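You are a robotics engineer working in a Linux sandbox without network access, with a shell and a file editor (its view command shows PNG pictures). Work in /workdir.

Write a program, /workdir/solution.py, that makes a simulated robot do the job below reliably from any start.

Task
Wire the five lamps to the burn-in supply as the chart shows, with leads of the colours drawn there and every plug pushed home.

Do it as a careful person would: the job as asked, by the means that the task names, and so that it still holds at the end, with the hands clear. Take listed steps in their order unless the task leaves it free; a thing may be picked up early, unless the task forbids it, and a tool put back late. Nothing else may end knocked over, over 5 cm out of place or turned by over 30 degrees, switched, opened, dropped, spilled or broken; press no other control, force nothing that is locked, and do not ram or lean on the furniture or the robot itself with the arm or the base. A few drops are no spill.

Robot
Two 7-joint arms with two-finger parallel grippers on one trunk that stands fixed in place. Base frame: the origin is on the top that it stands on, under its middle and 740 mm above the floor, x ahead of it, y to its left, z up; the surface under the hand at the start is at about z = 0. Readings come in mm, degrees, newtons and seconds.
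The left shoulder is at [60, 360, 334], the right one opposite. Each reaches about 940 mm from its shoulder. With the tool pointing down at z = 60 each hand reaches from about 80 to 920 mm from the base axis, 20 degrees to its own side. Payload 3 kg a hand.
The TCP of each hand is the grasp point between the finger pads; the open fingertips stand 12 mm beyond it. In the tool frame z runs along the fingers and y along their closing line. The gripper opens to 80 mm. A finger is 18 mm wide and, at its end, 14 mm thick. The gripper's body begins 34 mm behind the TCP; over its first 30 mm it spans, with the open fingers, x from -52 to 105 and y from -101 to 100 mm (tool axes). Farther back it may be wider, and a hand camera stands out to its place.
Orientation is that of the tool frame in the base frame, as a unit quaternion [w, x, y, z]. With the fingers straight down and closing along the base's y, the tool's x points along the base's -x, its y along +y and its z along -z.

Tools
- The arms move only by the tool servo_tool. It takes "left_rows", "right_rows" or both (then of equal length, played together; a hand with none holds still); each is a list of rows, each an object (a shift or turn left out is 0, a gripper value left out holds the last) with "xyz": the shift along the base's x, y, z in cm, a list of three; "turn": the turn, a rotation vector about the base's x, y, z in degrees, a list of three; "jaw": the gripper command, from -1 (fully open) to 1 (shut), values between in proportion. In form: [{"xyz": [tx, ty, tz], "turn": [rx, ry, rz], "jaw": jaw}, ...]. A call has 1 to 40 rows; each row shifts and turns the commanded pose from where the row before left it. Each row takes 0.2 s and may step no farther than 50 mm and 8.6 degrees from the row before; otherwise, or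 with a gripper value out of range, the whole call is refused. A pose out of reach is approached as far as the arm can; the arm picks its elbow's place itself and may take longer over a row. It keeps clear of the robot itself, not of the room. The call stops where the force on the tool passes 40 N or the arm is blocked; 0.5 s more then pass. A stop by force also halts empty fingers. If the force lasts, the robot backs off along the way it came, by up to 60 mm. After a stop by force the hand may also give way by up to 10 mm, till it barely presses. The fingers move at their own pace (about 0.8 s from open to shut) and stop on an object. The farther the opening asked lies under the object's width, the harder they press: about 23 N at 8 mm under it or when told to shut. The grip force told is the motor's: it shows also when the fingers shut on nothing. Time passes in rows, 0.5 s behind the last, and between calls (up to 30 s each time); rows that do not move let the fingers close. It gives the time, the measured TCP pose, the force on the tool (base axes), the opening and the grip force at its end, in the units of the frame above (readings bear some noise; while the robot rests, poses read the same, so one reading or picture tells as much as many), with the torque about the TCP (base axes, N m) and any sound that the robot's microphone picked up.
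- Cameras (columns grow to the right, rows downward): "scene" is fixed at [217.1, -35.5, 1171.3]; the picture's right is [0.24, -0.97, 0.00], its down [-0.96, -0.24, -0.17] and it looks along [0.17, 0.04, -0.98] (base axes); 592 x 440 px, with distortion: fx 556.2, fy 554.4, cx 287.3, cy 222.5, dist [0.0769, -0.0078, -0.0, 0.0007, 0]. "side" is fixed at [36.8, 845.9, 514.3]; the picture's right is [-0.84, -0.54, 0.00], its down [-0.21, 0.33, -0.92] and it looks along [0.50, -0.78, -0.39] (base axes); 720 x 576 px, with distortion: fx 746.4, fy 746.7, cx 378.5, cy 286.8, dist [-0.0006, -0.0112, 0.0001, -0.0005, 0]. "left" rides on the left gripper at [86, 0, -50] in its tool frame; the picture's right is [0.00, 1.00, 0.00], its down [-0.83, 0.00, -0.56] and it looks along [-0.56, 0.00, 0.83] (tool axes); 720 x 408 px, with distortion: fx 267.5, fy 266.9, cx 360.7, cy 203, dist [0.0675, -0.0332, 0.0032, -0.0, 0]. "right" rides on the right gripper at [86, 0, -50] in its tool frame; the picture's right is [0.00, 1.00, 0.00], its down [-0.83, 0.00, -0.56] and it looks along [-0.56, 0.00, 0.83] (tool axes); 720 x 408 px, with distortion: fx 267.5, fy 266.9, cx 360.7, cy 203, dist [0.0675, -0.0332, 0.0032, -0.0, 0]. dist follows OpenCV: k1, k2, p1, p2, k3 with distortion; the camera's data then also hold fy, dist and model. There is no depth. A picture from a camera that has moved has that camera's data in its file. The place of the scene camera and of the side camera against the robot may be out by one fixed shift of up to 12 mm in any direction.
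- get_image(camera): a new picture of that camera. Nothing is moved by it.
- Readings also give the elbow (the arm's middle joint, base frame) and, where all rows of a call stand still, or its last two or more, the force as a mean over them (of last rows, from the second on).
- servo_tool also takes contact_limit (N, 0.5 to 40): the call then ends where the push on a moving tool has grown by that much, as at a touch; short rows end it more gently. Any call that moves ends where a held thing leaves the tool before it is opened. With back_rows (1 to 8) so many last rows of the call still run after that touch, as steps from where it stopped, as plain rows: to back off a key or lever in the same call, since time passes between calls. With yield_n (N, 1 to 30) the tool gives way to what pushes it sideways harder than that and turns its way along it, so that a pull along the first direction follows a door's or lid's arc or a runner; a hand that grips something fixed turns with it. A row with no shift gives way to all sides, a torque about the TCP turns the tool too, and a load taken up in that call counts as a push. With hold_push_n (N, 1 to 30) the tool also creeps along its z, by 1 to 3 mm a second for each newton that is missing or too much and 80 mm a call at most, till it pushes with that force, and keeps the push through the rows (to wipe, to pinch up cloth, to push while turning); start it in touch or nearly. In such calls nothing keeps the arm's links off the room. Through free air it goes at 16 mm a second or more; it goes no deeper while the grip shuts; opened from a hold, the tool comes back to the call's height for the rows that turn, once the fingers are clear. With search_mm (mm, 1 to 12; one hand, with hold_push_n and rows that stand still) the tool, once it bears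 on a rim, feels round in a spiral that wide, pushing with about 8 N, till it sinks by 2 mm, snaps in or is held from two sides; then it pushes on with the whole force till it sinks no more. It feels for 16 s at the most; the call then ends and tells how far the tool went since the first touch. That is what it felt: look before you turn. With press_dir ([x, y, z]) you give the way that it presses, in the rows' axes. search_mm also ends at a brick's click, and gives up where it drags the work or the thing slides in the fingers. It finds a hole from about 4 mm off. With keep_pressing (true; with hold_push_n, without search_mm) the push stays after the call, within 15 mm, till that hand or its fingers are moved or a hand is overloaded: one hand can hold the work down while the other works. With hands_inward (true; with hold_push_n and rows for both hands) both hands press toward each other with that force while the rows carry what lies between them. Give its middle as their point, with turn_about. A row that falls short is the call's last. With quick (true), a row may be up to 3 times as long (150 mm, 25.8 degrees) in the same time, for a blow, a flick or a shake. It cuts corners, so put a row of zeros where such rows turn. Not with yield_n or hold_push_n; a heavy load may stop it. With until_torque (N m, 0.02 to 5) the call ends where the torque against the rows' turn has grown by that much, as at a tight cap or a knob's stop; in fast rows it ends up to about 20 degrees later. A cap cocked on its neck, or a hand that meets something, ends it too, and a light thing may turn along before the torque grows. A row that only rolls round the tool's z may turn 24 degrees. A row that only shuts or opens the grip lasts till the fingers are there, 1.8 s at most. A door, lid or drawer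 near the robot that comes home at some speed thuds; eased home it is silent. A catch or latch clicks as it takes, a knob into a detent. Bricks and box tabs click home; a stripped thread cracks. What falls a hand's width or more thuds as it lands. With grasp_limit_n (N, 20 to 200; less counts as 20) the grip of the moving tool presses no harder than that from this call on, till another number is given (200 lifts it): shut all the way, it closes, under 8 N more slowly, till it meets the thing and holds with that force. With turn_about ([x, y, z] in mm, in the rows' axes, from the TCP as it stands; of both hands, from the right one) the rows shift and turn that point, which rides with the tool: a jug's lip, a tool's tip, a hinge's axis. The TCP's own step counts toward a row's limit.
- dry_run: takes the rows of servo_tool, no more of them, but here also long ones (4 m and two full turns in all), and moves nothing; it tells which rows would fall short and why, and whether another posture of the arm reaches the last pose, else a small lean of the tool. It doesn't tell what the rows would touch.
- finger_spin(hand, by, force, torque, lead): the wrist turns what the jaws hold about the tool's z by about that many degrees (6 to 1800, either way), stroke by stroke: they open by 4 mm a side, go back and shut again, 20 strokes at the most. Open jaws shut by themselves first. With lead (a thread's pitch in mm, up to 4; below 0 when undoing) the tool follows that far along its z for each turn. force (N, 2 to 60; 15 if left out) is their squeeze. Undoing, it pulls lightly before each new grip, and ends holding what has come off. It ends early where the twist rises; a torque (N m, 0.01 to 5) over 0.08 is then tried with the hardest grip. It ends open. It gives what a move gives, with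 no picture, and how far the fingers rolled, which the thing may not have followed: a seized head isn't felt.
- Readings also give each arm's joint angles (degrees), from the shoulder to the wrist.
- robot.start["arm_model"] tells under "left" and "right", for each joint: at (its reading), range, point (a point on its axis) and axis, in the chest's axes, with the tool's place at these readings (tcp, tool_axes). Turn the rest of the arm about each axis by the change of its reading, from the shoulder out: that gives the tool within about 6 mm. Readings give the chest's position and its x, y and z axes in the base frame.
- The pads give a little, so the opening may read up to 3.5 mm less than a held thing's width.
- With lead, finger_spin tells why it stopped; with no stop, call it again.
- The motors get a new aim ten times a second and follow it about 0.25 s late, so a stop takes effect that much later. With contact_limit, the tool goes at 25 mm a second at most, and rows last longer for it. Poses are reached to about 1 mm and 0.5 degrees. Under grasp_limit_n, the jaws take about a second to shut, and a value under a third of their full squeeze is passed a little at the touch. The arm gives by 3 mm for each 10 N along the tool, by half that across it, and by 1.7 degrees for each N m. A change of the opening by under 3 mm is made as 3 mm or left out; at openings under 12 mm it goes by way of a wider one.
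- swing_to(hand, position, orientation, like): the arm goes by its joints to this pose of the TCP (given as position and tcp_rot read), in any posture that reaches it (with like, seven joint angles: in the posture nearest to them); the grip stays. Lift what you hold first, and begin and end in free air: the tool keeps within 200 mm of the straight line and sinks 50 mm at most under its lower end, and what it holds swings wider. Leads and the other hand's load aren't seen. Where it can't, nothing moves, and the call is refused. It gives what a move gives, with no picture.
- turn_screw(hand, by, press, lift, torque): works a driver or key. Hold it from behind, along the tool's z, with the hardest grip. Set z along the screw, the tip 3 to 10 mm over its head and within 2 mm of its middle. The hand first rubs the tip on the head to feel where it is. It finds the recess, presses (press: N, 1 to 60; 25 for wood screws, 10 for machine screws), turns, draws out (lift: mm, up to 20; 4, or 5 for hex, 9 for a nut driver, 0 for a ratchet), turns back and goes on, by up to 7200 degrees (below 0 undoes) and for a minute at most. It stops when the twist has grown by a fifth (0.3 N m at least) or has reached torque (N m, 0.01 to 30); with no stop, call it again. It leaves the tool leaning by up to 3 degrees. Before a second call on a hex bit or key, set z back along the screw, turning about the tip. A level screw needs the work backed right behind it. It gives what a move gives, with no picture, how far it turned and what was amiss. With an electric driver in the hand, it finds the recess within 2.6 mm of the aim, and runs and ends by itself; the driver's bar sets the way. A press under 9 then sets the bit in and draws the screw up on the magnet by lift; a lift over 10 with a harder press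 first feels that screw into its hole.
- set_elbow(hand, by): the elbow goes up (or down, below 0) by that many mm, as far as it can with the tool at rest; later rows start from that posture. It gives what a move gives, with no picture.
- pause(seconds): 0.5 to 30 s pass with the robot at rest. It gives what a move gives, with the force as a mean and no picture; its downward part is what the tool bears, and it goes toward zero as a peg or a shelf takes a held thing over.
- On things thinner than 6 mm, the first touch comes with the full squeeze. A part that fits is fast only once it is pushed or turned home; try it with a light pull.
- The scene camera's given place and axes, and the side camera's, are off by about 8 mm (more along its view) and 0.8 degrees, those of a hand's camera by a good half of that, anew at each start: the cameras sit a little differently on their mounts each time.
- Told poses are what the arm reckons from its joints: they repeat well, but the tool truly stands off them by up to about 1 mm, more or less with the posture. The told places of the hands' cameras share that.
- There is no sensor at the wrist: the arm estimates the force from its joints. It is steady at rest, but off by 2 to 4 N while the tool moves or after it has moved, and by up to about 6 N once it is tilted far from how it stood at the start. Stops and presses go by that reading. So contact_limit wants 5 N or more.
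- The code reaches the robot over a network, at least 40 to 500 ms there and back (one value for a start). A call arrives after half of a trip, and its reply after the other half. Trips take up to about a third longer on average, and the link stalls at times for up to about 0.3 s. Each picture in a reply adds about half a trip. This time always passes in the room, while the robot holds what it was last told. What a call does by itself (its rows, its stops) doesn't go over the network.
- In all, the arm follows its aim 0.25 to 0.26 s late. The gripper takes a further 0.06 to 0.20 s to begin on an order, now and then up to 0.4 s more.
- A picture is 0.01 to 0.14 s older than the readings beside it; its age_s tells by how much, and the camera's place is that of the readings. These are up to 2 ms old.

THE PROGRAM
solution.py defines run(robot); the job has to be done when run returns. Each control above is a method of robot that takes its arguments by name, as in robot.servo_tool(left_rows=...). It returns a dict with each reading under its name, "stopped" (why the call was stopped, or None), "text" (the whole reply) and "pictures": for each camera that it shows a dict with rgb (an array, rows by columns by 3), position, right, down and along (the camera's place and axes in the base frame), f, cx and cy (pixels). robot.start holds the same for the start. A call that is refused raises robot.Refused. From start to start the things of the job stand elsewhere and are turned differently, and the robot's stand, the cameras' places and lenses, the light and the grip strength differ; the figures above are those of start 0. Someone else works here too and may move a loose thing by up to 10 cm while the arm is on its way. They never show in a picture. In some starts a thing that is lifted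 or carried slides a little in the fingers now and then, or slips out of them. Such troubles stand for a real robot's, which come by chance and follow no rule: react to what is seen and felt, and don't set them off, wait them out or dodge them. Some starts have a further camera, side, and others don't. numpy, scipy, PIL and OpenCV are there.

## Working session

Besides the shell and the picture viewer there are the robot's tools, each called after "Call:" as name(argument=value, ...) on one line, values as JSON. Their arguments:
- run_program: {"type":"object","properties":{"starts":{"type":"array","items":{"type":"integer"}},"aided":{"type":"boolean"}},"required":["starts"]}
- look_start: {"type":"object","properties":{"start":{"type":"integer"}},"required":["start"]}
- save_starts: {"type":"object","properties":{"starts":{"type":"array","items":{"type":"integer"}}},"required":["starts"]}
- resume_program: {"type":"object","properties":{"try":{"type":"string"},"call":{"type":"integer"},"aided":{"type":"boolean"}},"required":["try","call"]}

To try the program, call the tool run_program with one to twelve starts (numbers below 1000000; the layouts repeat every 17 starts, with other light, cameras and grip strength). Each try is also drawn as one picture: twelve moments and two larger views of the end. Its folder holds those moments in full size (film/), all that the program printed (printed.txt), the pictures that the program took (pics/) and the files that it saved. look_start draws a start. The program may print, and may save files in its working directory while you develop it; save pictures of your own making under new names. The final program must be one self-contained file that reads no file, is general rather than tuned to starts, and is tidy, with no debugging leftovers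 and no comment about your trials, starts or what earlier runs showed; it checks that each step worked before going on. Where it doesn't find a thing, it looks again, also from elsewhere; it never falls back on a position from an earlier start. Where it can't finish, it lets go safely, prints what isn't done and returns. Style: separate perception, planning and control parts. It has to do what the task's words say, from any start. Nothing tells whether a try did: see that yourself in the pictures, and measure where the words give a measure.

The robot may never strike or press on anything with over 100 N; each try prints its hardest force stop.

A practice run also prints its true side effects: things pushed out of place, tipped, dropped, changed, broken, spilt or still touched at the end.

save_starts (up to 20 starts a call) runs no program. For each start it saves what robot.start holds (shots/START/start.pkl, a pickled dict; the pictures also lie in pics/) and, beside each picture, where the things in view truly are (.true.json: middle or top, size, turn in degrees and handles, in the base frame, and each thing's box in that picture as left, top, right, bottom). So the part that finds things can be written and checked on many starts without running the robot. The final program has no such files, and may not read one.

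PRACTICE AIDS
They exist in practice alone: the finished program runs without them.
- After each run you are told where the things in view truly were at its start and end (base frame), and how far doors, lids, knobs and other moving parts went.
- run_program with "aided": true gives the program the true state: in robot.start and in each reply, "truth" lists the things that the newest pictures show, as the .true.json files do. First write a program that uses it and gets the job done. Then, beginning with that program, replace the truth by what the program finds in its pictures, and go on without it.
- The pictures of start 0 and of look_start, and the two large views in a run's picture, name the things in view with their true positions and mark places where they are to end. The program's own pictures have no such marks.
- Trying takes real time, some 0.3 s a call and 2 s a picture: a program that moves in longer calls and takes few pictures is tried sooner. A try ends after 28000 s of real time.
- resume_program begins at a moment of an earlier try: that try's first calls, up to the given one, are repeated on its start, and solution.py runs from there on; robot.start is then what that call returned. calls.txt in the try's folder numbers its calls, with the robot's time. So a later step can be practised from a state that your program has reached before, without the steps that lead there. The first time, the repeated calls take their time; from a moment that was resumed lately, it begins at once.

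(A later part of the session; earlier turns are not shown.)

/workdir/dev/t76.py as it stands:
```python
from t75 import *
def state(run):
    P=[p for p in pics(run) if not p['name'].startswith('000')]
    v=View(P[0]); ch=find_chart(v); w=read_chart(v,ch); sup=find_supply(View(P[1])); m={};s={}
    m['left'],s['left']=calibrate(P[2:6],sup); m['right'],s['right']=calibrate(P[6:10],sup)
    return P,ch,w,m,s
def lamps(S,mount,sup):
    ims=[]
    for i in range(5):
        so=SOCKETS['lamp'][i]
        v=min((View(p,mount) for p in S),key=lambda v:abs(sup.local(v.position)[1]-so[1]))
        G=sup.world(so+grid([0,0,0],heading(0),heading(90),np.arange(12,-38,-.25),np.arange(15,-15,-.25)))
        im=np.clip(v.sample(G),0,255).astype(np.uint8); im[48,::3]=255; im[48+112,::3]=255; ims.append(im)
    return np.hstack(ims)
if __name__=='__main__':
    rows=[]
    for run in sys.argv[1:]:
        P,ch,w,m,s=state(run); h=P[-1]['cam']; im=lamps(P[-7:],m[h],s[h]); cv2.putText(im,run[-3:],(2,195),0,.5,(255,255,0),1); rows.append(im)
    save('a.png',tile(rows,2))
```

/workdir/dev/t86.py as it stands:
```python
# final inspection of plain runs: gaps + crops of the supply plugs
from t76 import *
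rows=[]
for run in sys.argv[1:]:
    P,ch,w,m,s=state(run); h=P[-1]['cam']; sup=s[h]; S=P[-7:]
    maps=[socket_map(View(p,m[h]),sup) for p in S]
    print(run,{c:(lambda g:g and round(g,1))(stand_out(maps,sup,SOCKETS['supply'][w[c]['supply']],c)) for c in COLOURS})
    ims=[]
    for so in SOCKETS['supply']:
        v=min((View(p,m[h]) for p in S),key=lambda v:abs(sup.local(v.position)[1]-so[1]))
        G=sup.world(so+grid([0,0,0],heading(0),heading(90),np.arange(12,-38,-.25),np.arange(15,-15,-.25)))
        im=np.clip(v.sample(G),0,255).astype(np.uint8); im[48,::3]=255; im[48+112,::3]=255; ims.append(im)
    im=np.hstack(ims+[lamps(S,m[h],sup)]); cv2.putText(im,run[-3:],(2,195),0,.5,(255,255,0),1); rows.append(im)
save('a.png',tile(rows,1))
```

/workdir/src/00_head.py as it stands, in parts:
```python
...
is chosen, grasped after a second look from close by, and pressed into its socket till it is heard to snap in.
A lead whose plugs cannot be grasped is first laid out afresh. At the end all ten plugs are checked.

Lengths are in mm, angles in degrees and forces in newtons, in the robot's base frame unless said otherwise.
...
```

```bash
cd /workdir; dev/build.sh; python3 - <<'EOF'
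import re
s=open('/workdir/src/00_head.py').read()
a="A lead whose plugs cannot be grasped is first laid out afresh. At the end all ten plugs are checked.\n"
assert a in s
s=s.replace(a,"A lead whose plugs cannot be grasped is first laid out afresh, or dragged into the open where it lies out of easy\nreach. At the end all ten plugs are checked.\n")
open('/workdir/src/00_head.py','w').write(s)
EOF
dev/build.sh; cp solution.py dev/final_rev19.py; cp -r src dev/src_rev19; awk 'length>120' solution.py; python3 -m pyflakes solution.py 2>&1 | head; grep -n "_STATES\|_Spy\|open(\|truth" solution.py; diff dev/final_rev18.py solution.py | head -100; ls runs | sed 's/.*start//' | sort -n | uniq | tail -8 | tr '\n' ' '; grep -v '^  ' runs/080_start419/log.txt | cut -c1-150 | head -40
```

```text
python3.13: No module named pyflakes
5c5,6
< A lead whose plugs cannot be grasped is first laid out afresh. At the end all ten plugs are checked.
---
> A lead whose plugs cannot be grasped is first laid out afresh, or dragged into the open where it lies out of easy
> reach. At the end all ten plugs are checked.
53c54
< PINCH_PITCHES = (0.0, -15.0, 18.0, 32.0)
---
> PINCH_PITCHES, HAUL_PITCHES, HAUL_OPENING = (0.0, -15.0, 18.0, 32.0), (-30.0, -15.0, 0.0, 20.0, 35.0, 45.0), 60.0
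68,69c69,70
< # How many steps the job may take, and how often in a row a lead may be laid at the same place.
< MOST_STEPS, MOST_REPEATS = 90, 4
---
> # How many steps the job may take, how many of them may drag a lead, and how often in a row one may be laid at a place.
> MOST_STEPS, MOST_HAULS, MOST_REPEATS = 90, 8, 4
758a760
>         self.hauled = []        # the holds by which leads were dragged into the open
1121a1124,1154
>     def rough_holds(self, scene, colour):
>         """Holds on whatever of a lead a wide-open, leaning hand gets at, the best first."""
>         plugs, solids, others, holds = scene.plugs_of(colour), self.solids(), scene.others(colour), []
>         pieces = filter(None, (scene.piece(colour, place) for place in thinned(scene.marks[colour], 16.0)))
>         parts = [(plug.xyz, plug.yaw, 0.0) for plug in plugs] + [(xyz, yaw, 1 + 4 * blur) for xyz, yaw, blur in pieces]
>         for (place, yaw, cost), hand, skew, pitch in product(parts, HANDS, (0, 20, -20), HAUL_PITCHES):
>             for pose in (wound(hand, pinch_pose(place, yaw + skew + back, pitch)) for back in (0, 180)):
>                 reach = reach_margin(hand, pose)
>                 if reach > 0 and hand_clearance([pose], solids, HAUL_OPENING)[0] > CLEARANCE:
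>                     effort = abs(skew) / 20 + abs(pitch) / 50 + max(0, 1 - reach / 40)
>                     tried = sum(np.linalg.norm(old.place - place) < 15 for old in self.hauled)
>                     risk = crowding(pose, HAUL_OPENING, others) / 5 + 2 * tried
>                     holds.append(Hold(colour, hand, pose, HAUL_OPENING, cost + effort + risk, place, pose.yaw, None))
>         return sorted((hold for hold in holds if hold.cost < WORST_GRASP), key=lambda hold: hold.cost)
> 
>     def hauls(self, scene, colour):
>         """Tasks that drag a loose lead to where the hands can take it well, the most promising first."""
>         def worth(shift):
>             ease = self.ease([grasp_pose(spot + shift, bearing(shift)) for spot in spots], HANDS)
>             return np.mean(np.minimum(ease, 40) + np.minimum(others.query(spots + shift)[0], 40))
> 
>         spots, others = thinned(scene.marks[colour], 40.0), cKDTree(scene.others(colour))
>         if self.anchor(colour) is not None or not len(spots) or len(self.hauled) >= MOST_HAULS:
>             return
>         shifts = sorted((length * heading(yaw) for length in (120, 170, 220) for yaw in range(0, 360, 20)), key=worth)
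>         for hold, shift in product(self.rough_holds(scene, colour)[:12], shifts[:-13:-1]):
>             way = [hold.pose.shifted(12 * UP + part * shift) for part in np.linspace(0, 1, 5)]
>             if (self.free_lane(line(way[2].xyz, way[-1].xyz)) and min(reach_margin(hold.hand, pose) for pose in way) > 0
>                     and hand_clearance(way, self.solids(), HAUL_OPENING).min() > 0):
>                 yield Task(hold.cost, hold, way)
> 
1718a1752,1764
>     def haul(self, scene, leads):
>         """Drag one of these leads into the open, for the next look to judge. Tells whether the arm could try that."""
>         for _, hold, way, *_ in islice(chain.from_iterable(self.plan.hauls(scene, lead) for lead in leads), 40):
>             if self.arms.can(hold.hand, *self.arms.way_to(hold.hand, hold.pose), *way):
>                 self.last_hand = hold.hand
>                 self.plan.hauled.append(hold)
>                 if self.arms.travel(hold.hand, hold.pose.shifted(65 * UP), opening=hold.opening):
>                     self.shut_on(hold)
>                     self.arms.move(hold.hand, *way, contact_limit=SNAG_FORCE)
>                     self.let_go(hold.hand, opening=hold.opening)
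>                 return True
>         return False
> 
1731c1777,1779
<         if not self.attempt(scene, plan.undone(), WORST_GRASP):
---
>         stranded = [lead for lead in plan.wanted() if not plan.handles(scene, lead)]
>         if not (self.haul(scene, stranded) or self.attempt(scene, plan.undone(), WORST_GRASP)
>                 or self.haul(scene, plan.undone())):
402 403 404 406 417 418 419 423  scene [('black', 205.0, 201.0, 143, 0.92, 12), ('green', 243.0, 306.0, 3, 0.71, 15), ('green', 158.0, 290.0, -158, 0.69, 15), ('green', 232.0, 322.0,
 scene [('black', 205.0, 201.0, 143, 0.91, 12), ('green', 243.0, 306.0, 4, 0.71, 14), ('green', 158.0, 289.0, -158, 0.67, 15), ('green', 232.0, 322.0,
HAUL ['green'] True [Hold(colour='green', hand='right', pose=Pose(xyz=array([241.9, 306. ,  15.4]), yaw=183.98825162801333, pitch=-30.0), opening=60.0
 scene [('black', 206.0, 201.0, 143, 0.92, 12), ('green', 368.0, 257.0, -8, 0.68, 39), ('green', 170.0, 243.0, 16, 0.67, 2)]
 tow Hold(colour='green', hand='left', pose=Pose(xyz=array([365.9, 257. ,  14.5]), yaw=-31.911452176506273, pitch=0.0), opening=36.0, cost=4.018850578
 landing Pose(xyz=array([400. , 250. ,  15.5]), yaw=-60.0, pitch=0.0)
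 scene [('black', 206.0, 202.0, 143, 0.91, 12), ('green', 408.0, 249.0, -71, 0.88, 20), ('green', 226.0, 536.0, 132, 0.84, 32)]
 connect Hold(colour='green', hand='left', pose=Pose(xyz=array([406.9, 251.1,  14.5]), yaw=-71.07364145420509, pitch=0.0), opening=28.0, cost=0.460422
 regrip
 scene [('black', 208.0, 199.0, 143, 0.93, 22), ('green', 343.0, 253.0, 54, 0.92, 64)]
 connect Hold(colour='green', hand='right', pose=Pose(xyz=array([341.7, 251. ,  14.5]), yaw=54.18845687977367, pitch=0.0), opening=28.0, cost=0.328366
 regrip
 scene [('black', 209.0, 201.0, 151, 0.92, 13)]
 connect Hold(colour='black', hand='right', pose=Pose(xyz=array([210.7, 200.4,  14.5]), yaw=151.19663818491762, pitch=0.0), opening=28.0, cost=1.06803
 regrip
inspect 0
gaps red:-0.2 blue:-0.0 orange:-0.0 black:-0.4 green:-0.0
 reseat ('blue', 'lamp')
 reseat ('red', 'lamp')
 reseat ('orange', 'lamp')
 reseat ('green', 'lamp')
 reseat ('black', 'lamp')
done in 5 clock 1885
real time 377 cpu 12
```

Call:
run_program(starts=[436,453,435,434,440,414,416,413,437,428])

```text
start 436: the program ran to its end; ended at 1573 s after 480 calls; force stops 0; side effects: none; picture: runs/081_start436/film.png
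truly, at the start (base frame, mm): red lead middle [257.0, 167.0, 4.0]; red plug middle [360.0, 226.0, 7.0], turned -74.0 degrees; red plug middle [373.0, 184.0, 7.0], turned -74.0 degrees; blue lead middle [168.0, 155.0, 3.0]; blue plug middle [279.0, 199.0, 7.0], turned -79.0 degrees; blue plug middle [288.0, 156.0, 7.0], turned -79.0 degrees; green lead middle [314.0, -265.0, 4.0]; green plug middle [421.0, -290.0, 7.0], turned -123.0 degrees; green plug middle [420.0, -336.0, 7.0], turned -119.0 degrees; black lead middle [355.0, 253.0, 3.0]; black plug middle [448.0, 278.0, 7.0], turned -53.0 degrees; black plug middle [475.0, 243.0, 7.0], turned -53.0 degrees; orange lead middle [372.0, -308.0, 3.0]; orange plug middle [483.0, -355.0, 7.0], turned -124.0 degrees; orange plug middle [458.0, -391.0, 7.0], turned -123.0 degrees; wiring chart middle [636.0, 306.0, 133.0], turned -86.0 degrees
truly, at the end (base frame, mm): red lead middle [258.0, 14.0, 36.0]; red plug middle [316.0, 80.0, 40.0], turned -90.0 degrees; red plug middle [396.0, 15.0, 98.0], turned -90.0 degrees; blue lead middle [275.0, 93.0, 43.0]; blue plug middle [316.0, 15.0, 40.0], turned -90.0 degrees; blue plug middle [396.0, 80.0, 98.0], turned -90.0 degrees; green lead middle [292.0, -78.0, 49.0]; green plug middle [316.0, -50.0, 40.0], turned -119.0 degrees; green plug middle [396.0, -180.0, 98.0], turned -116.0 degrees; black lead middle [325.0, -133.0, 68.0]; black plug middle [396.0, -50.0, 98.0], turned 90.0 degrees; black plug middle [316.0, -115.0, 40.0], turned -90.0 degrees; orange lead middle [280.0, -102.0, 39.0]; orange plug middle [316.0, -180.0, 40.0], turned -90.0 degrees; orange plug middle [396.0, -115.0, 98.0], turned -90.0 degrees

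start 453: the program ran to its end; ended at 1458 s after 423 calls; force stops 0; side effects: none; picture: runs/081_start453/film.png
truly, at the start (base frame, mm): red lead middle [257.0, 167.0, 4.0]; red plug middle [360.0, 226.0, 7.0], turned -74.0 degrees; red plug middle [373.0, 184.0, 7.0], turned -74.0 degrees; blue lead middle [168.0, 155.0, 3.0]; blue plug middle [279.0, 199.0, 7.0], turned -79.0 degrees; blue plug middle [288.0, 156.0, 7.0], turned -79.0 degrees; green lead middle [314.0, -265.0, 4.0]; green plug middle [421.0, -290.0, 7.0], turned -123.0 degrees; green plug middle [420.0, -336.0, 7.0], turned -119.0 degrees; black lead middle [355.0, 253.0, 3.0]; black plug middle [448.0, 278.0, 7.0], turned -53.0 degrees; black plug middle [475.0, 243.0, 7.0], turned -53.0 degrees; orange lead middle [372.0, -308.0, 3.0]; orange plug middle [483.0, -355.0, 7.0], turned -124.0 degrees; orange plug middle [458.0, -391.0, 7.0], turned -123.0 degrees; wiring chart middle [636.0, 306.0, 133.0], turned -86.0 degrees
truly, at the end (base frame, mm): red lead middle [257.0, 15.0, 37.0]; red plug middle [316.0, 80.0, 40.0], turned -90.0 degrees; red plug middle [396.0, 15.0, 98.0], turned -90.0 degrees; blue lead middle [276.0, 94.0, 43.0]; blue plug middle [316.0, 15.0, 40.0], turned -90.0 degrees; blue plug middle [396.0, 80.0, 98.0], turned -90.0 degrees; green lead middle [268.0, -147.0, 40.0]; green plug middle [396.0, -180.0, 98.0], turned -69.0 degrees; green plug middle [316.0, -50.0, 40.0], turned -90.0 degrees; black lead middle [319.0, -134.0, 57.0]; black plug middle [396.0, -50.0, 98.0], turned 90.0 degrees; black plug middle [316.0, -115.0, 40.0], turned -90.0 degrees; orange lead middle [296.0, -191.0, 37.0]; orange plug middle [316.0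, -180.0, 40.0], turned 90.0 degrees; orange plug middle [396.0, -115.0, 98.0], turned 90.0 degrees

start 435: the program ran to its end; ended at 1325 s after 426 calls; force stops 0; side effects: none; picture: runs/081_start435/film.png
truly, at the start (base frame, mm): red lead middle [407.0, 240.0, 3.0]; red plug middle [520.0, 290.0, 7.0], turned -87.0 degrees; red plug middle [522.0, 246.0, 7.0], turned -87.0 degrees; blue lead middle [280.0, 275.0, 4.0]; blue plug middle [387.0, 329.0, 7.0], turned -70.0 degrees; blue plug middle [400.0, 288.0, 7.0], turned -74.0 degrees; green lead middle [463.0, -309.0, 3.0]; green plug middle [582.0, -328.0, 7.0], turned -110.0 degrees; green plug middle [567.0, -370.0, 7.0], turned -110.0 degrees; black lead middle [340.0, 352.0, 3.0]; black plug middle [433.0, 428.0, 7.0], turned -61.0 degrees; black plug middle [455.0, 390.0, 7.0], turned -61.0 degrees; orange lead middle [374.0, -275.0, 4.0]; orange plug middle [491.0, -314.0, 7.0], turned -128.0 degrees; orange plug middle [464.0, -348.0, 7.0], turned -128.0 degrees; wiring chart middle [692.0, 317.0, 133.0], turned -96.0 degrees
truly, at the end (base frame, mm): red lead middle [341.0, 85.0, 40.0]; red plug middle [446.0, 15.0, 98.0], turned 90.0 degrees; red plug middle [366.0, 80.0, 40.0], turned -90.0 degrees; blue lead middle [315.0, 78.0, 35.0]; blue plug middle [446.0, 80.0, 98.0], turned 89.0 degrees; blue plug middle [366.0, 15.0, 40.0], turned -90.0 degrees; green lead middle [306.0, -141.0, 37.0]; green plug middle [366.0, -50.0, 40.0], turned -90.0 degrees; green plug middle [446.0, -180.0, 98.0], turned -90.0 degrees; black lead middle [315.0, -49.0, 33.0]; black plug middle [366.0, -115.0, 40.0], turned -90.0 degrees; black plug middle [446.0, -50.0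, 98.0], turned 90.0 degrees; orange lead middle [321.0, -98.0, 38.0]; orange plug middle [366.0, -180.0, 40.0], turned 90.0 degrees; orange plug middle [446.0, -115.0, 98.0], turned 90.0 degrees

start 434: the program ran to its end; ended at 1682 s after 475 calls; force stops 0; side effects: none; picture: runs/081_start434/film.png
truly, at the start (base frame, mm): red lead middle [311.0, 131.0, 3.0]; red plug middle [429.0, 106.0, 7.0], turned -112.0 degrees; red plug middle [412.0, 66.0, 7.0], turned -112.0 degrees; blue lead middle [253.0, 204.0, 3.0]; blue plug middle [369.0, 231.0, 7.0], turned -87.0 degrees; blue plug middle [372.0, 188.0, 7.0], turned -90.0 degrees; green lead middle [429.0, -466.0, 3.0]; green plug middle [525.0, -466.0, 7.0], turned -68.0 degrees; green plug middle [542.0, -506.0, 7.0], turned -68.0 degrees; black lead middle [252.0, 275.0, 3.0]; black plug middle [366.0, 314.0, 7.0], turned -82.0 degrees; black plug middle [372.0, 270.0, 7.0], turned -82.0 degrees; orange lead middle [329.0, -526.0, 3.0]; orange plug middle [444.0, -489.0, 7.0], turned -83.0 degrees; orange plug middle [449.0, -533.0, 7.0], turned -83.0 degrees; wiring chart middle [636.0, 228.0, 133.0], turned -81.0 degrees
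truly, at the end (base frame, mm): red lead middle [290.0, -5.0, 41.0]; red plug middle [316.0, -20.0, 40.0], turned 90.0 degrees; red plug middle [396.0, -85.0, 98.0], turned 90.0 degrees; blue lead middle [260.0, -21.0, 40.0]; blue plug middle [396.0, -20.0, 98.0], turned 88.0 degrees; blue plug middle [316.0, -85.0, 40.0], turned -90.0 degrees; green lead middle [319.0, -158.0, 66.0]; green plug middle [316.0, -150.0, 40.0], turned -90.0 degrees; green plug middle [396.0, -280.0, 98.0], turned -90.0 degrees; black lead middle [271.0, -137.0, 34.0]; black plug middle [316.0, -215.0, 40.0], turned -90.0 degrees; black plug middle [396.0, -150.0, 98.0], turned 90.0 degrees; orange lead middle [269.0, -234.0, 43.0]; orange plug middle [396.0, -215.0, 98.0], turned 90.0 degrees; orange plug middle [316.0, -280.0, 41.0], turned 75.0 degrees

start 440: the program ran to its end; ended at 1654 s after 506 calls; force stops 0; side effects: none; picture: runs/081_start440/film.png
truly, at the start (base frame, mm): red lead middle [282.0, 126.0, 4.0]; red plug middle [406.0, 101.0, 7.0], turned -113.0 degrees; red plug middle [374.0, 59.0, 7.0], turned -107.0 degrees; blue lead middle [262.0, 157.0, 3.0]; blue plug middle [378.0, 189.0, 7.0], turned -85.0 degrees; blue plug middle [381.0, 144.0, 7.0], turned -87.0 degrees; green lead middle [386.0, -461.0, 4.0]; green plug middle [493.0, -421.0, 7.0], turned -73.0 degrees; green plug middle [506.0, -463.0, 7.0], turned -73.0 degrees; black lead middle [288.0, 360.0, 3.0]; black plug middle [408.0, 356.0, 7.0], turned -102.0 degrees; black plug middle [398.0, 313.0, 7.0], turned -103.0 degrees; orange lead middle [305.0, -431.0, 3.0]; orange plug middle [425.0, -434.0, 7.0], turned -102.0 degrees; orange plug middle [416.0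, -477.0, 7.0], turned -102.0 degrees; wiring chart middle [553.0, 274.0, 133.0], turned -93.0 degrees
truly, at the end (base frame, mm): red lead middle [262.0, -80.0, 52.0]; red plug middle [396.0, -85.0, 98.0], turned 90.0 degrees; red plug middle [316.0, -20.0, 40.0], turned 90.0 degrees; blue lead middle [268.0, -10.0, 37.0]; blue plug middle [316.0, -85.0, 40.0], turned -90.0 degrees; blue plug middle [396.0, -20.0, 98.0], turned 90.0 degrees; green lead middle [263.0, -236.0, 59.0]; green plug middle [396.0, -280.0, 98.0], turned -90.0 degrees; green plug middle [316.0, -150.0, 40.0], turned -90.0 degrees; black lead middle [276.0, -136.0, 41.0]; black plug middle [316.0, -215.0, 40.0], turned -90.0 degrees; black plug middle [396.0, -150.0, 98.0], turned -110.0 degrees; orange lead middle [262.0, -254.0, 50.0]; orange plug middle [396.0, -215.0, 98.0], turned 90.0 degrees; orange plug middle [316.0, -280.0, 40.0], turned -10.0 degrees

start 414: the program ran to its end; ended at 1253 s after 380 calls; force stops 0; side effects: none; picture: runs/081_start414/film.png
truly, at the start (base frame, mm): red lead middle [341.0, 216.0, 3.0]; red plug middle [464.0, 216.0, 7.0], turned -108.0 degrees; red plug middle [450.0, 174.0, 7.0], turned -108.0 degrees; blue lead middle [251.0, 250.0, 3.0]; blue plug middle [371.0, 256.0, 7.0], turned -98.0 degrees; blue plug middle [365.0, 212.0, 7.0], turned -98.0 degrees; green lead middle [307.0, -332.0, 3.0]; green plug middle [416.0, -281.0, 7.0], turned -76.0 degrees; green plug middle [426.0, -324.0, 7.0], turned -76.0 degrees; black lead middle [293.0, 391.0, 3.0]; black plug middle [404.0, 439.0, 7.0], turned -77.0 degrees; black plug middle [413.0, 396.0, 7.0], turned -77.0 degrees; orange lead middle [347.0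, -446.0, 3.0]; orange plug middle [452.0, -386.0, 7.0], turned -70.0 degrees; orange plug middle [466.0, -427.0, 7.0], turned -70.0 degrees; wiring chart middle [670.0, 373.0, 133.0], turned -95.0 degrees
truly, at the end (base frame, mm): red lead middle [320.0, 18.0, 37.0]; red plug middle [366.0, 80.0, 40.0], turned -90.0 degrees; red plug middle [446.0, 15.0, 98.0], turned 90.0 degrees; blue lead middle [322.0, 94.0, 38.0]; blue plug middle [366.0, 15.0, 40.0], turned -90.0 degrees; blue plug middle [446.0, 80.0, 98.0], turned 90.0 degrees; green lead middle [319.0, -141.0, 50.0]; green plug middle [446.0, -180.0, 98.0], turned 87.0 degrees; green plug middle [366.0, -50.0, 40.0], turned -90.0 degrees; black lead middle [320.0, -40.0, 34.0]; black plug middle [366.0, -115.0, 40.0], turned -90.0 degrees; black plug middle [446.0, -50.0, 98.0], turned 90.0 degrees; orange lead middle [337.0, -193.0, 39.0]; orange plug middle [366.0, -180.0, 40.0], turned -90.0 degrees; orange plug middle [446.0, -115.0, 98.0], turned 90.0 degrees

start 416: the program ran to its end; ended at 1449 s after 442 calls; force stops 0; side effects: none; picture: runs/081_start416/film.png
truly, at the start (base frame, mm): red lead middle [228.0, 95.0, 3.0]; red plug middle [306.0, 187.0, 7.0], turned -51.0 degrees; red plug middle [334.0, 152.0, 7.0], turned -51.0 degrees; blue lead middle [297.0, 226.0, 3.0]; blue plug middle [395.0, 296.0, 7.0], turned -65.0 degrees; blue plug middle [413.0, 256.0, 7.0], turned -65.0 degrees; green lead middle [459.0, -267.0, 3.0]; green plug middle [583.0, -268.0, 7.0], turned -122.0 degrees; green plug middle [559.0, -306.0, 7.0], turned -122.0 degrees; black lead middle [263.0, 437.0, 3.0]; black plug middle [380.0, 406.0, 7.0], turned -116.0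 degrees; black plug middle [361.0, 366.0, 7.0], turned -116.0 degrees; orange lead middle [323.0, -461.0, 3.0]; orange plug middle [430.0, -407.0, 7.0], turned -74.0 degrees; orange plug middle [443.0, -449.0, 7.0], turned -74.0 degrees; wiring chart middle [690.0, 354.0, 133.0], turned -97.0 degrees
truly, at the end (base frame, mm): red lead middle [312.0, 16.0, 37.0]; red plug middle [446.0, 15.0, 98.0], turned 90.0 degrees; red plug middle [366.0, 80.0, 40.0], turned 90.0 degrees; blue lead middle [326.0, 80.0, 41.0]; blue plug middle [446.0, 80.0, 98.0], turned 90.0 degrees; blue plug middle [366.0, 15.0, 40.0], turned -90.0 degrees; green lead middle [313.0, -143.0, 35.0]; green plug middle [446.0, -180.0, 98.0], turned 90.0 degrees; green plug middle [366.0, -50.0, 40.0], turned -90.0 degrees; black lead middle [321.0, -35.0, 47.0]; black plug middle [366.0, -115.0, 40.0], turned -90.0 degrees; black plug middle [446.0, -50.0, 98.0], turned 93.0 degrees; orange lead middle [351.0, -201.0, 40.0]; orange plug middle [446.0, -115.0, 98.0], turned 90.0 degrees; orange plug middle [366.0, -180.0, 40.0], turned 90.0 degrees

start 413: the program ran to its end; ended at 3133 s after 1020 calls; force stops 1, the hardest at 40 N; side effects: none; picture: runs/081_start413/film.png
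truly, at the start (base frame, mm): red lead middle [237.0, 157.0, 3.0]; red plug middle [337.0, 224.0, 7.0], turned -67.0 degrees; red plug middle [354.0, 184.0, 7.0], turned -67.0 degrees; blue lead middle [280.0, 301.0, 3.0]; blue plug middle [399.0, 314.0, 7.0], turned -95.0 degrees; blue plug middle [396.0, 270.0, 7.0], turned -95.0 degrees; green lead middle [324.0, -279.0, 3.0]; green plug middle [447.0, -266.0, 7.0], turned -106.0 degrees; green plug middle [435.0, -308.0, 7.0], turned -107.0 degrees; black lead middle [293.0, 432.0, 3.0]; black plug middle [413.0, 443.0, 7.0], turned -95.0 degrees; black plug middle [409.0, 400.0, 7.0], turned -95.0 degrees; orange lead middle [306.0, -379.0, 3.0]; orange plug middle [426.0, -387.0, 7.0], turned -104.0 degrees; orange plug middle [415.0, -430.0, 7.0], turned -104.0 degrees; wiring chart middle [597.0, 272.0, 133.0], turned -82.0 degrees
truly, at the end (base frame, mm): red lead middle [264.0, 20.0, 37.0]; red plug middle [316.0, 80.0, 40.0], turned -90.0 degrees; red plug middle [396.0, 15.0, 98.0], turned 91.0 degrees; blue lead middle [268.0, 79.0, 40.0]; blue plug middle [396.0, 80.0, 98.0], turned 90.0 degrees; blue plug middle [316.0, 15.0, 40.0], turned -90.0 degrees; green lead middle [296.0, -67.0, 62.0]; green plug middle [396.0, -180.0, 98.0], turned -90.0 degrees; green plug middle [316.0, -50.0, 40.0], turned 147.0 degrees; black lead middle [278.0, -67.0, 61.0]; black plug middle [316.0, -115.0, 40.0], turned -89.0 degrees; black plug middle [396.0, -50.0, 98.0], turned -90.0 degrees; orange lead middle [290.0, -194.0, 39.0]; orange plug middle [316.0, -180.0, 40.0], turned -90.0 degrees; orange plug middle [396.0, -115.0, 98.0], turned 90.0 degrees

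start 437: the program ran to its end; ended at 1377 s after 409 calls; force stops 0; side effects: none; picture: runs/081_start437/film.png
truly, at the start (base frame, mm): red lead middle [253.0, 232.0, 3.0]; red plug middle [365.0, 189.0, 7.0], turned -122.0 degrees; red plug middle [342.0, 151.0, 7.0], turned -122.0 degrees; blue lead middle [357.0, 241.0, 3.0]; blue plug middle [469.0, 232.0, 7.0], turned -91.0 degrees; blue plug middle [468.0, 188.0, 7.0], turned -91.0 degrees; green lead middle [482.0, -444.0, 3.0]; green plug middle [574.0, -367.0, 7.0], turned -60.0 degrees; green plug middle [595.0, -405.0, 7.0], turned -60.0 degrees; black lead middle [363.0, 465.0, 3.0]; black plug middle [470.0, 411.0, 7.0], turned -127.0 degrees; black plug middle [444.0, 376.0, 7.0], turned -127.0 degrees; orange lead middle [296.0, -419.0, 3.0]; orange plug middle [414.0, -391.0, 7.0], turned -87.0 degrees; orange plug middle [416.0, -435.0, 7.0], turned -87.0 degrees; wiring chart middle [679.0, 313.0, 133.0], turned -91.0 degrees
truly, at the end (base frame, mm): red lead middle [324.0, 14.0, 36.0]; red plug middle [446.0, 15.0, 98.0], turned -76.0 degrees; red plug middle [366.0, 80.0, 40.0], turned 90.0 degrees; blue lead middle [316.0, 89.0, 41.0]; blue plug middle [366.0, 15.0, 40.0], turned -90.0 degrees; blue plug middle [446.0, 80.0, 98.0], turned 90.0 degrees; green lead middle [309.0, -146.0, 37.0]; green plug middle [366.0, -50.0, 40.0], turned -90.0 degrees; green plug middle [446.0, -180.0, 98.0], turned -90.0 degrees; black lead middle [324.0, -40.0, 36.0]; black plug middle [366.0, -115.0, 40.0], turned -90.0 degrees; black plug middle [446.0, -50.0, 98.0], turned 91.0 degrees; orange lead middle [342.0, -194.0, 37.0]; orange plug middle [366.0, -180.0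, 40.0], turned -90.0 degrees; orange plug middle [446.0, -115.0, 98.0], turned 96.0 degrees

start 428: the program ran to its end; ended at 1540 s after 495 calls; force stops 0; side effects: none; picture: runs/081_start428/film.png
truly, at the start (base frame, mm): red lead middle [343.0, 215.0, 3.0]; red plug middle [463.0, 217.0, 7.0], turned -100.0 degrees; red plug middle [456.0, 174.0, 7.0], turned -100.0 degrees; blue lead middle [276.0, 349.0, 4.0]; blue plug middle [391.0, 314.0, 7.0], turned -115.0 degrees; blue plug middle [370.0, 275.0, 7.0], turned -118.0 degrees; green lead middle [296.0, -266.0, 3.0]; green plug middle [415.0, -283.0, 7.0], turned -108.0 degrees; green plug middle [401.0, -324.0, 7.0], turned -108.0 degrees; black lead middle [266.0, 380.0, 6.0]; black plug middle [373.0, 432.0, 7.0], turned -75.0 degrees; black plug middle [389.0, 380.0, 7.0], turned -84.0 degrees; orange lead middle [401.0, -374.0, 3.0]; orange plug middle [521.0, -364.0, 7.0], turned -96.0 degrees; orange plug middle [516.0, -408.0, 7.0], turned -96.0 degrees; wiring chart middle [659.0, 351.0, 133.0], turned -79.0 degrees
truly, at the end (base frame, mm): red lead middle [319.0, 8.0, 68.0]; red plug middle [366.0, 80.0, 40.0], turned -90.0 degrees; red plug middle [446.0, 15.0, 98.0], turned 90.0 degrees; blue lead middle [318.0, 89.0, 62.0]; blue plug middle [446.0, 80.0, 98.0], turned 90.0 degrees; blue plug middle [366.0, 15.0, 40.0], turned -90.0 degrees; green lead middle [338.0, -81.0, 55.0]; green plug middle [446.0, -180.0, 98.0], turned 90.0 degrees; green plug middle [366.0, -50.0, 40.0], turned 90.0 degrees; black lead middle [318.0, -41.0, 55.0]; black plug middle [366.0, -115.0, 40.0], turned -90.0 degrees; black plug middle [446.0, -50.0, 98.0],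 turned -77.0 degrees; orange lead middle [345.0, -196.0, 37.0]; orange plug middle [366.0, -180.0, 40.0], turned -90.0 degrees; orange plug middle [446.0, -115.0, 98.0], turned 90.0 degrees
```

```bash
cd /workdir; cmp solution.py dev/final_rev19.py && echo same; cat runs/081_*/printed.txt; cd dev; timeout 60 python t86.py 081_start436 081_start434 081_start440 081_start413 081_start453 2>&1 | tail
```

```text
same
081_start436 {'red': -0.5, 'orange': -0.3, 'green': -0.2, 'blue': -0.2, 'black': -0.3}
081_start434 {'red': -0.5, 'orange': -0.2, 'green': -0.4, 'blue': -0.1, 'black': -0.5}
081_start440 {'red': 0.1, 'orange': 0.2, 'green': 0.2, 'blue': -0.0, 'black': -0.1}
081_start413 {'red': -0.2, 'orange': 0.1, 'green': -0.7, 'blue': -0.0, 'black': -0.6}
081_start453 {'red': -0.5, 'orange': -0.7, 'green': -0.6, 'blue': -0.5, 'black': -0.9}
```

View /workdir/v/a.png

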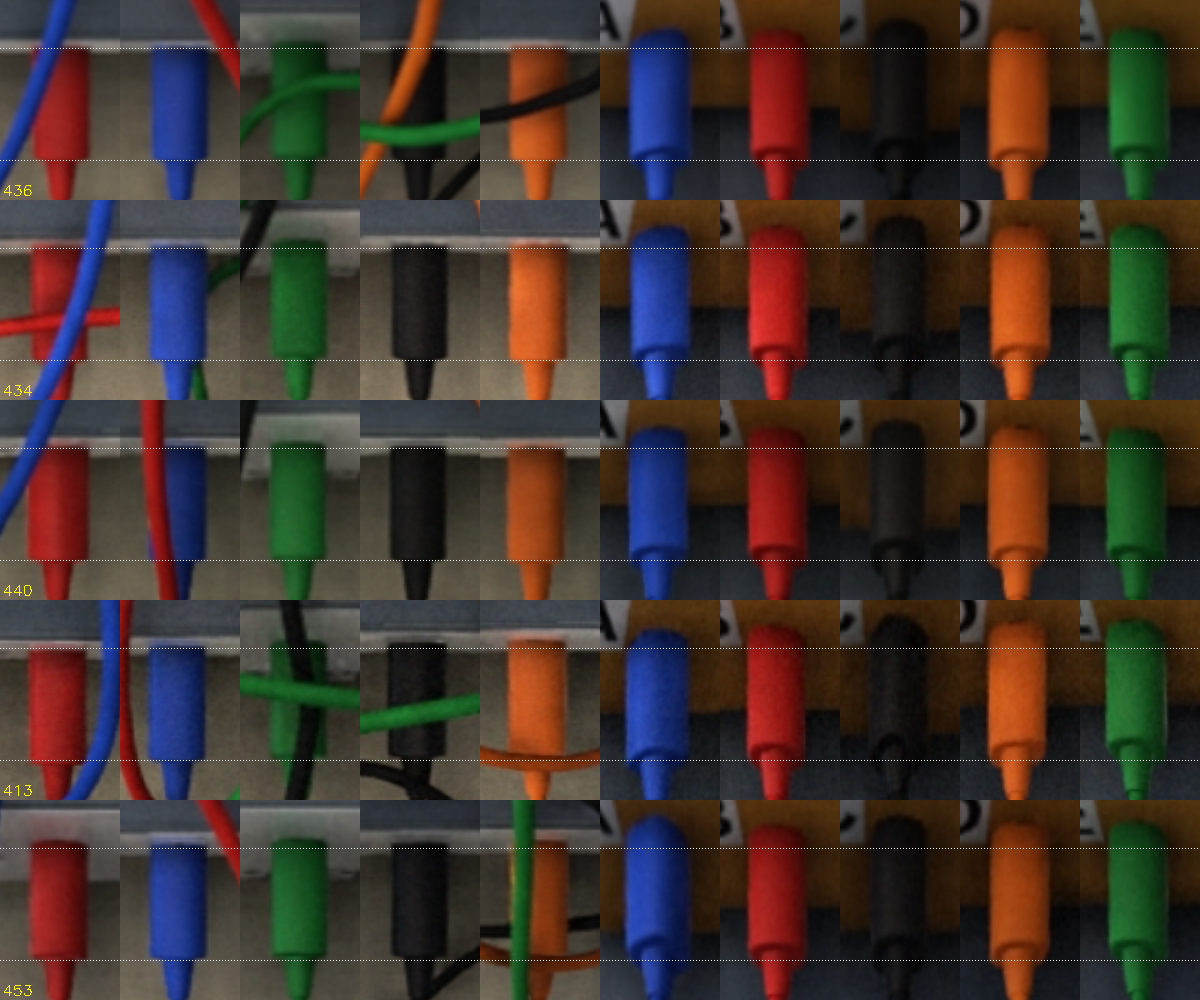

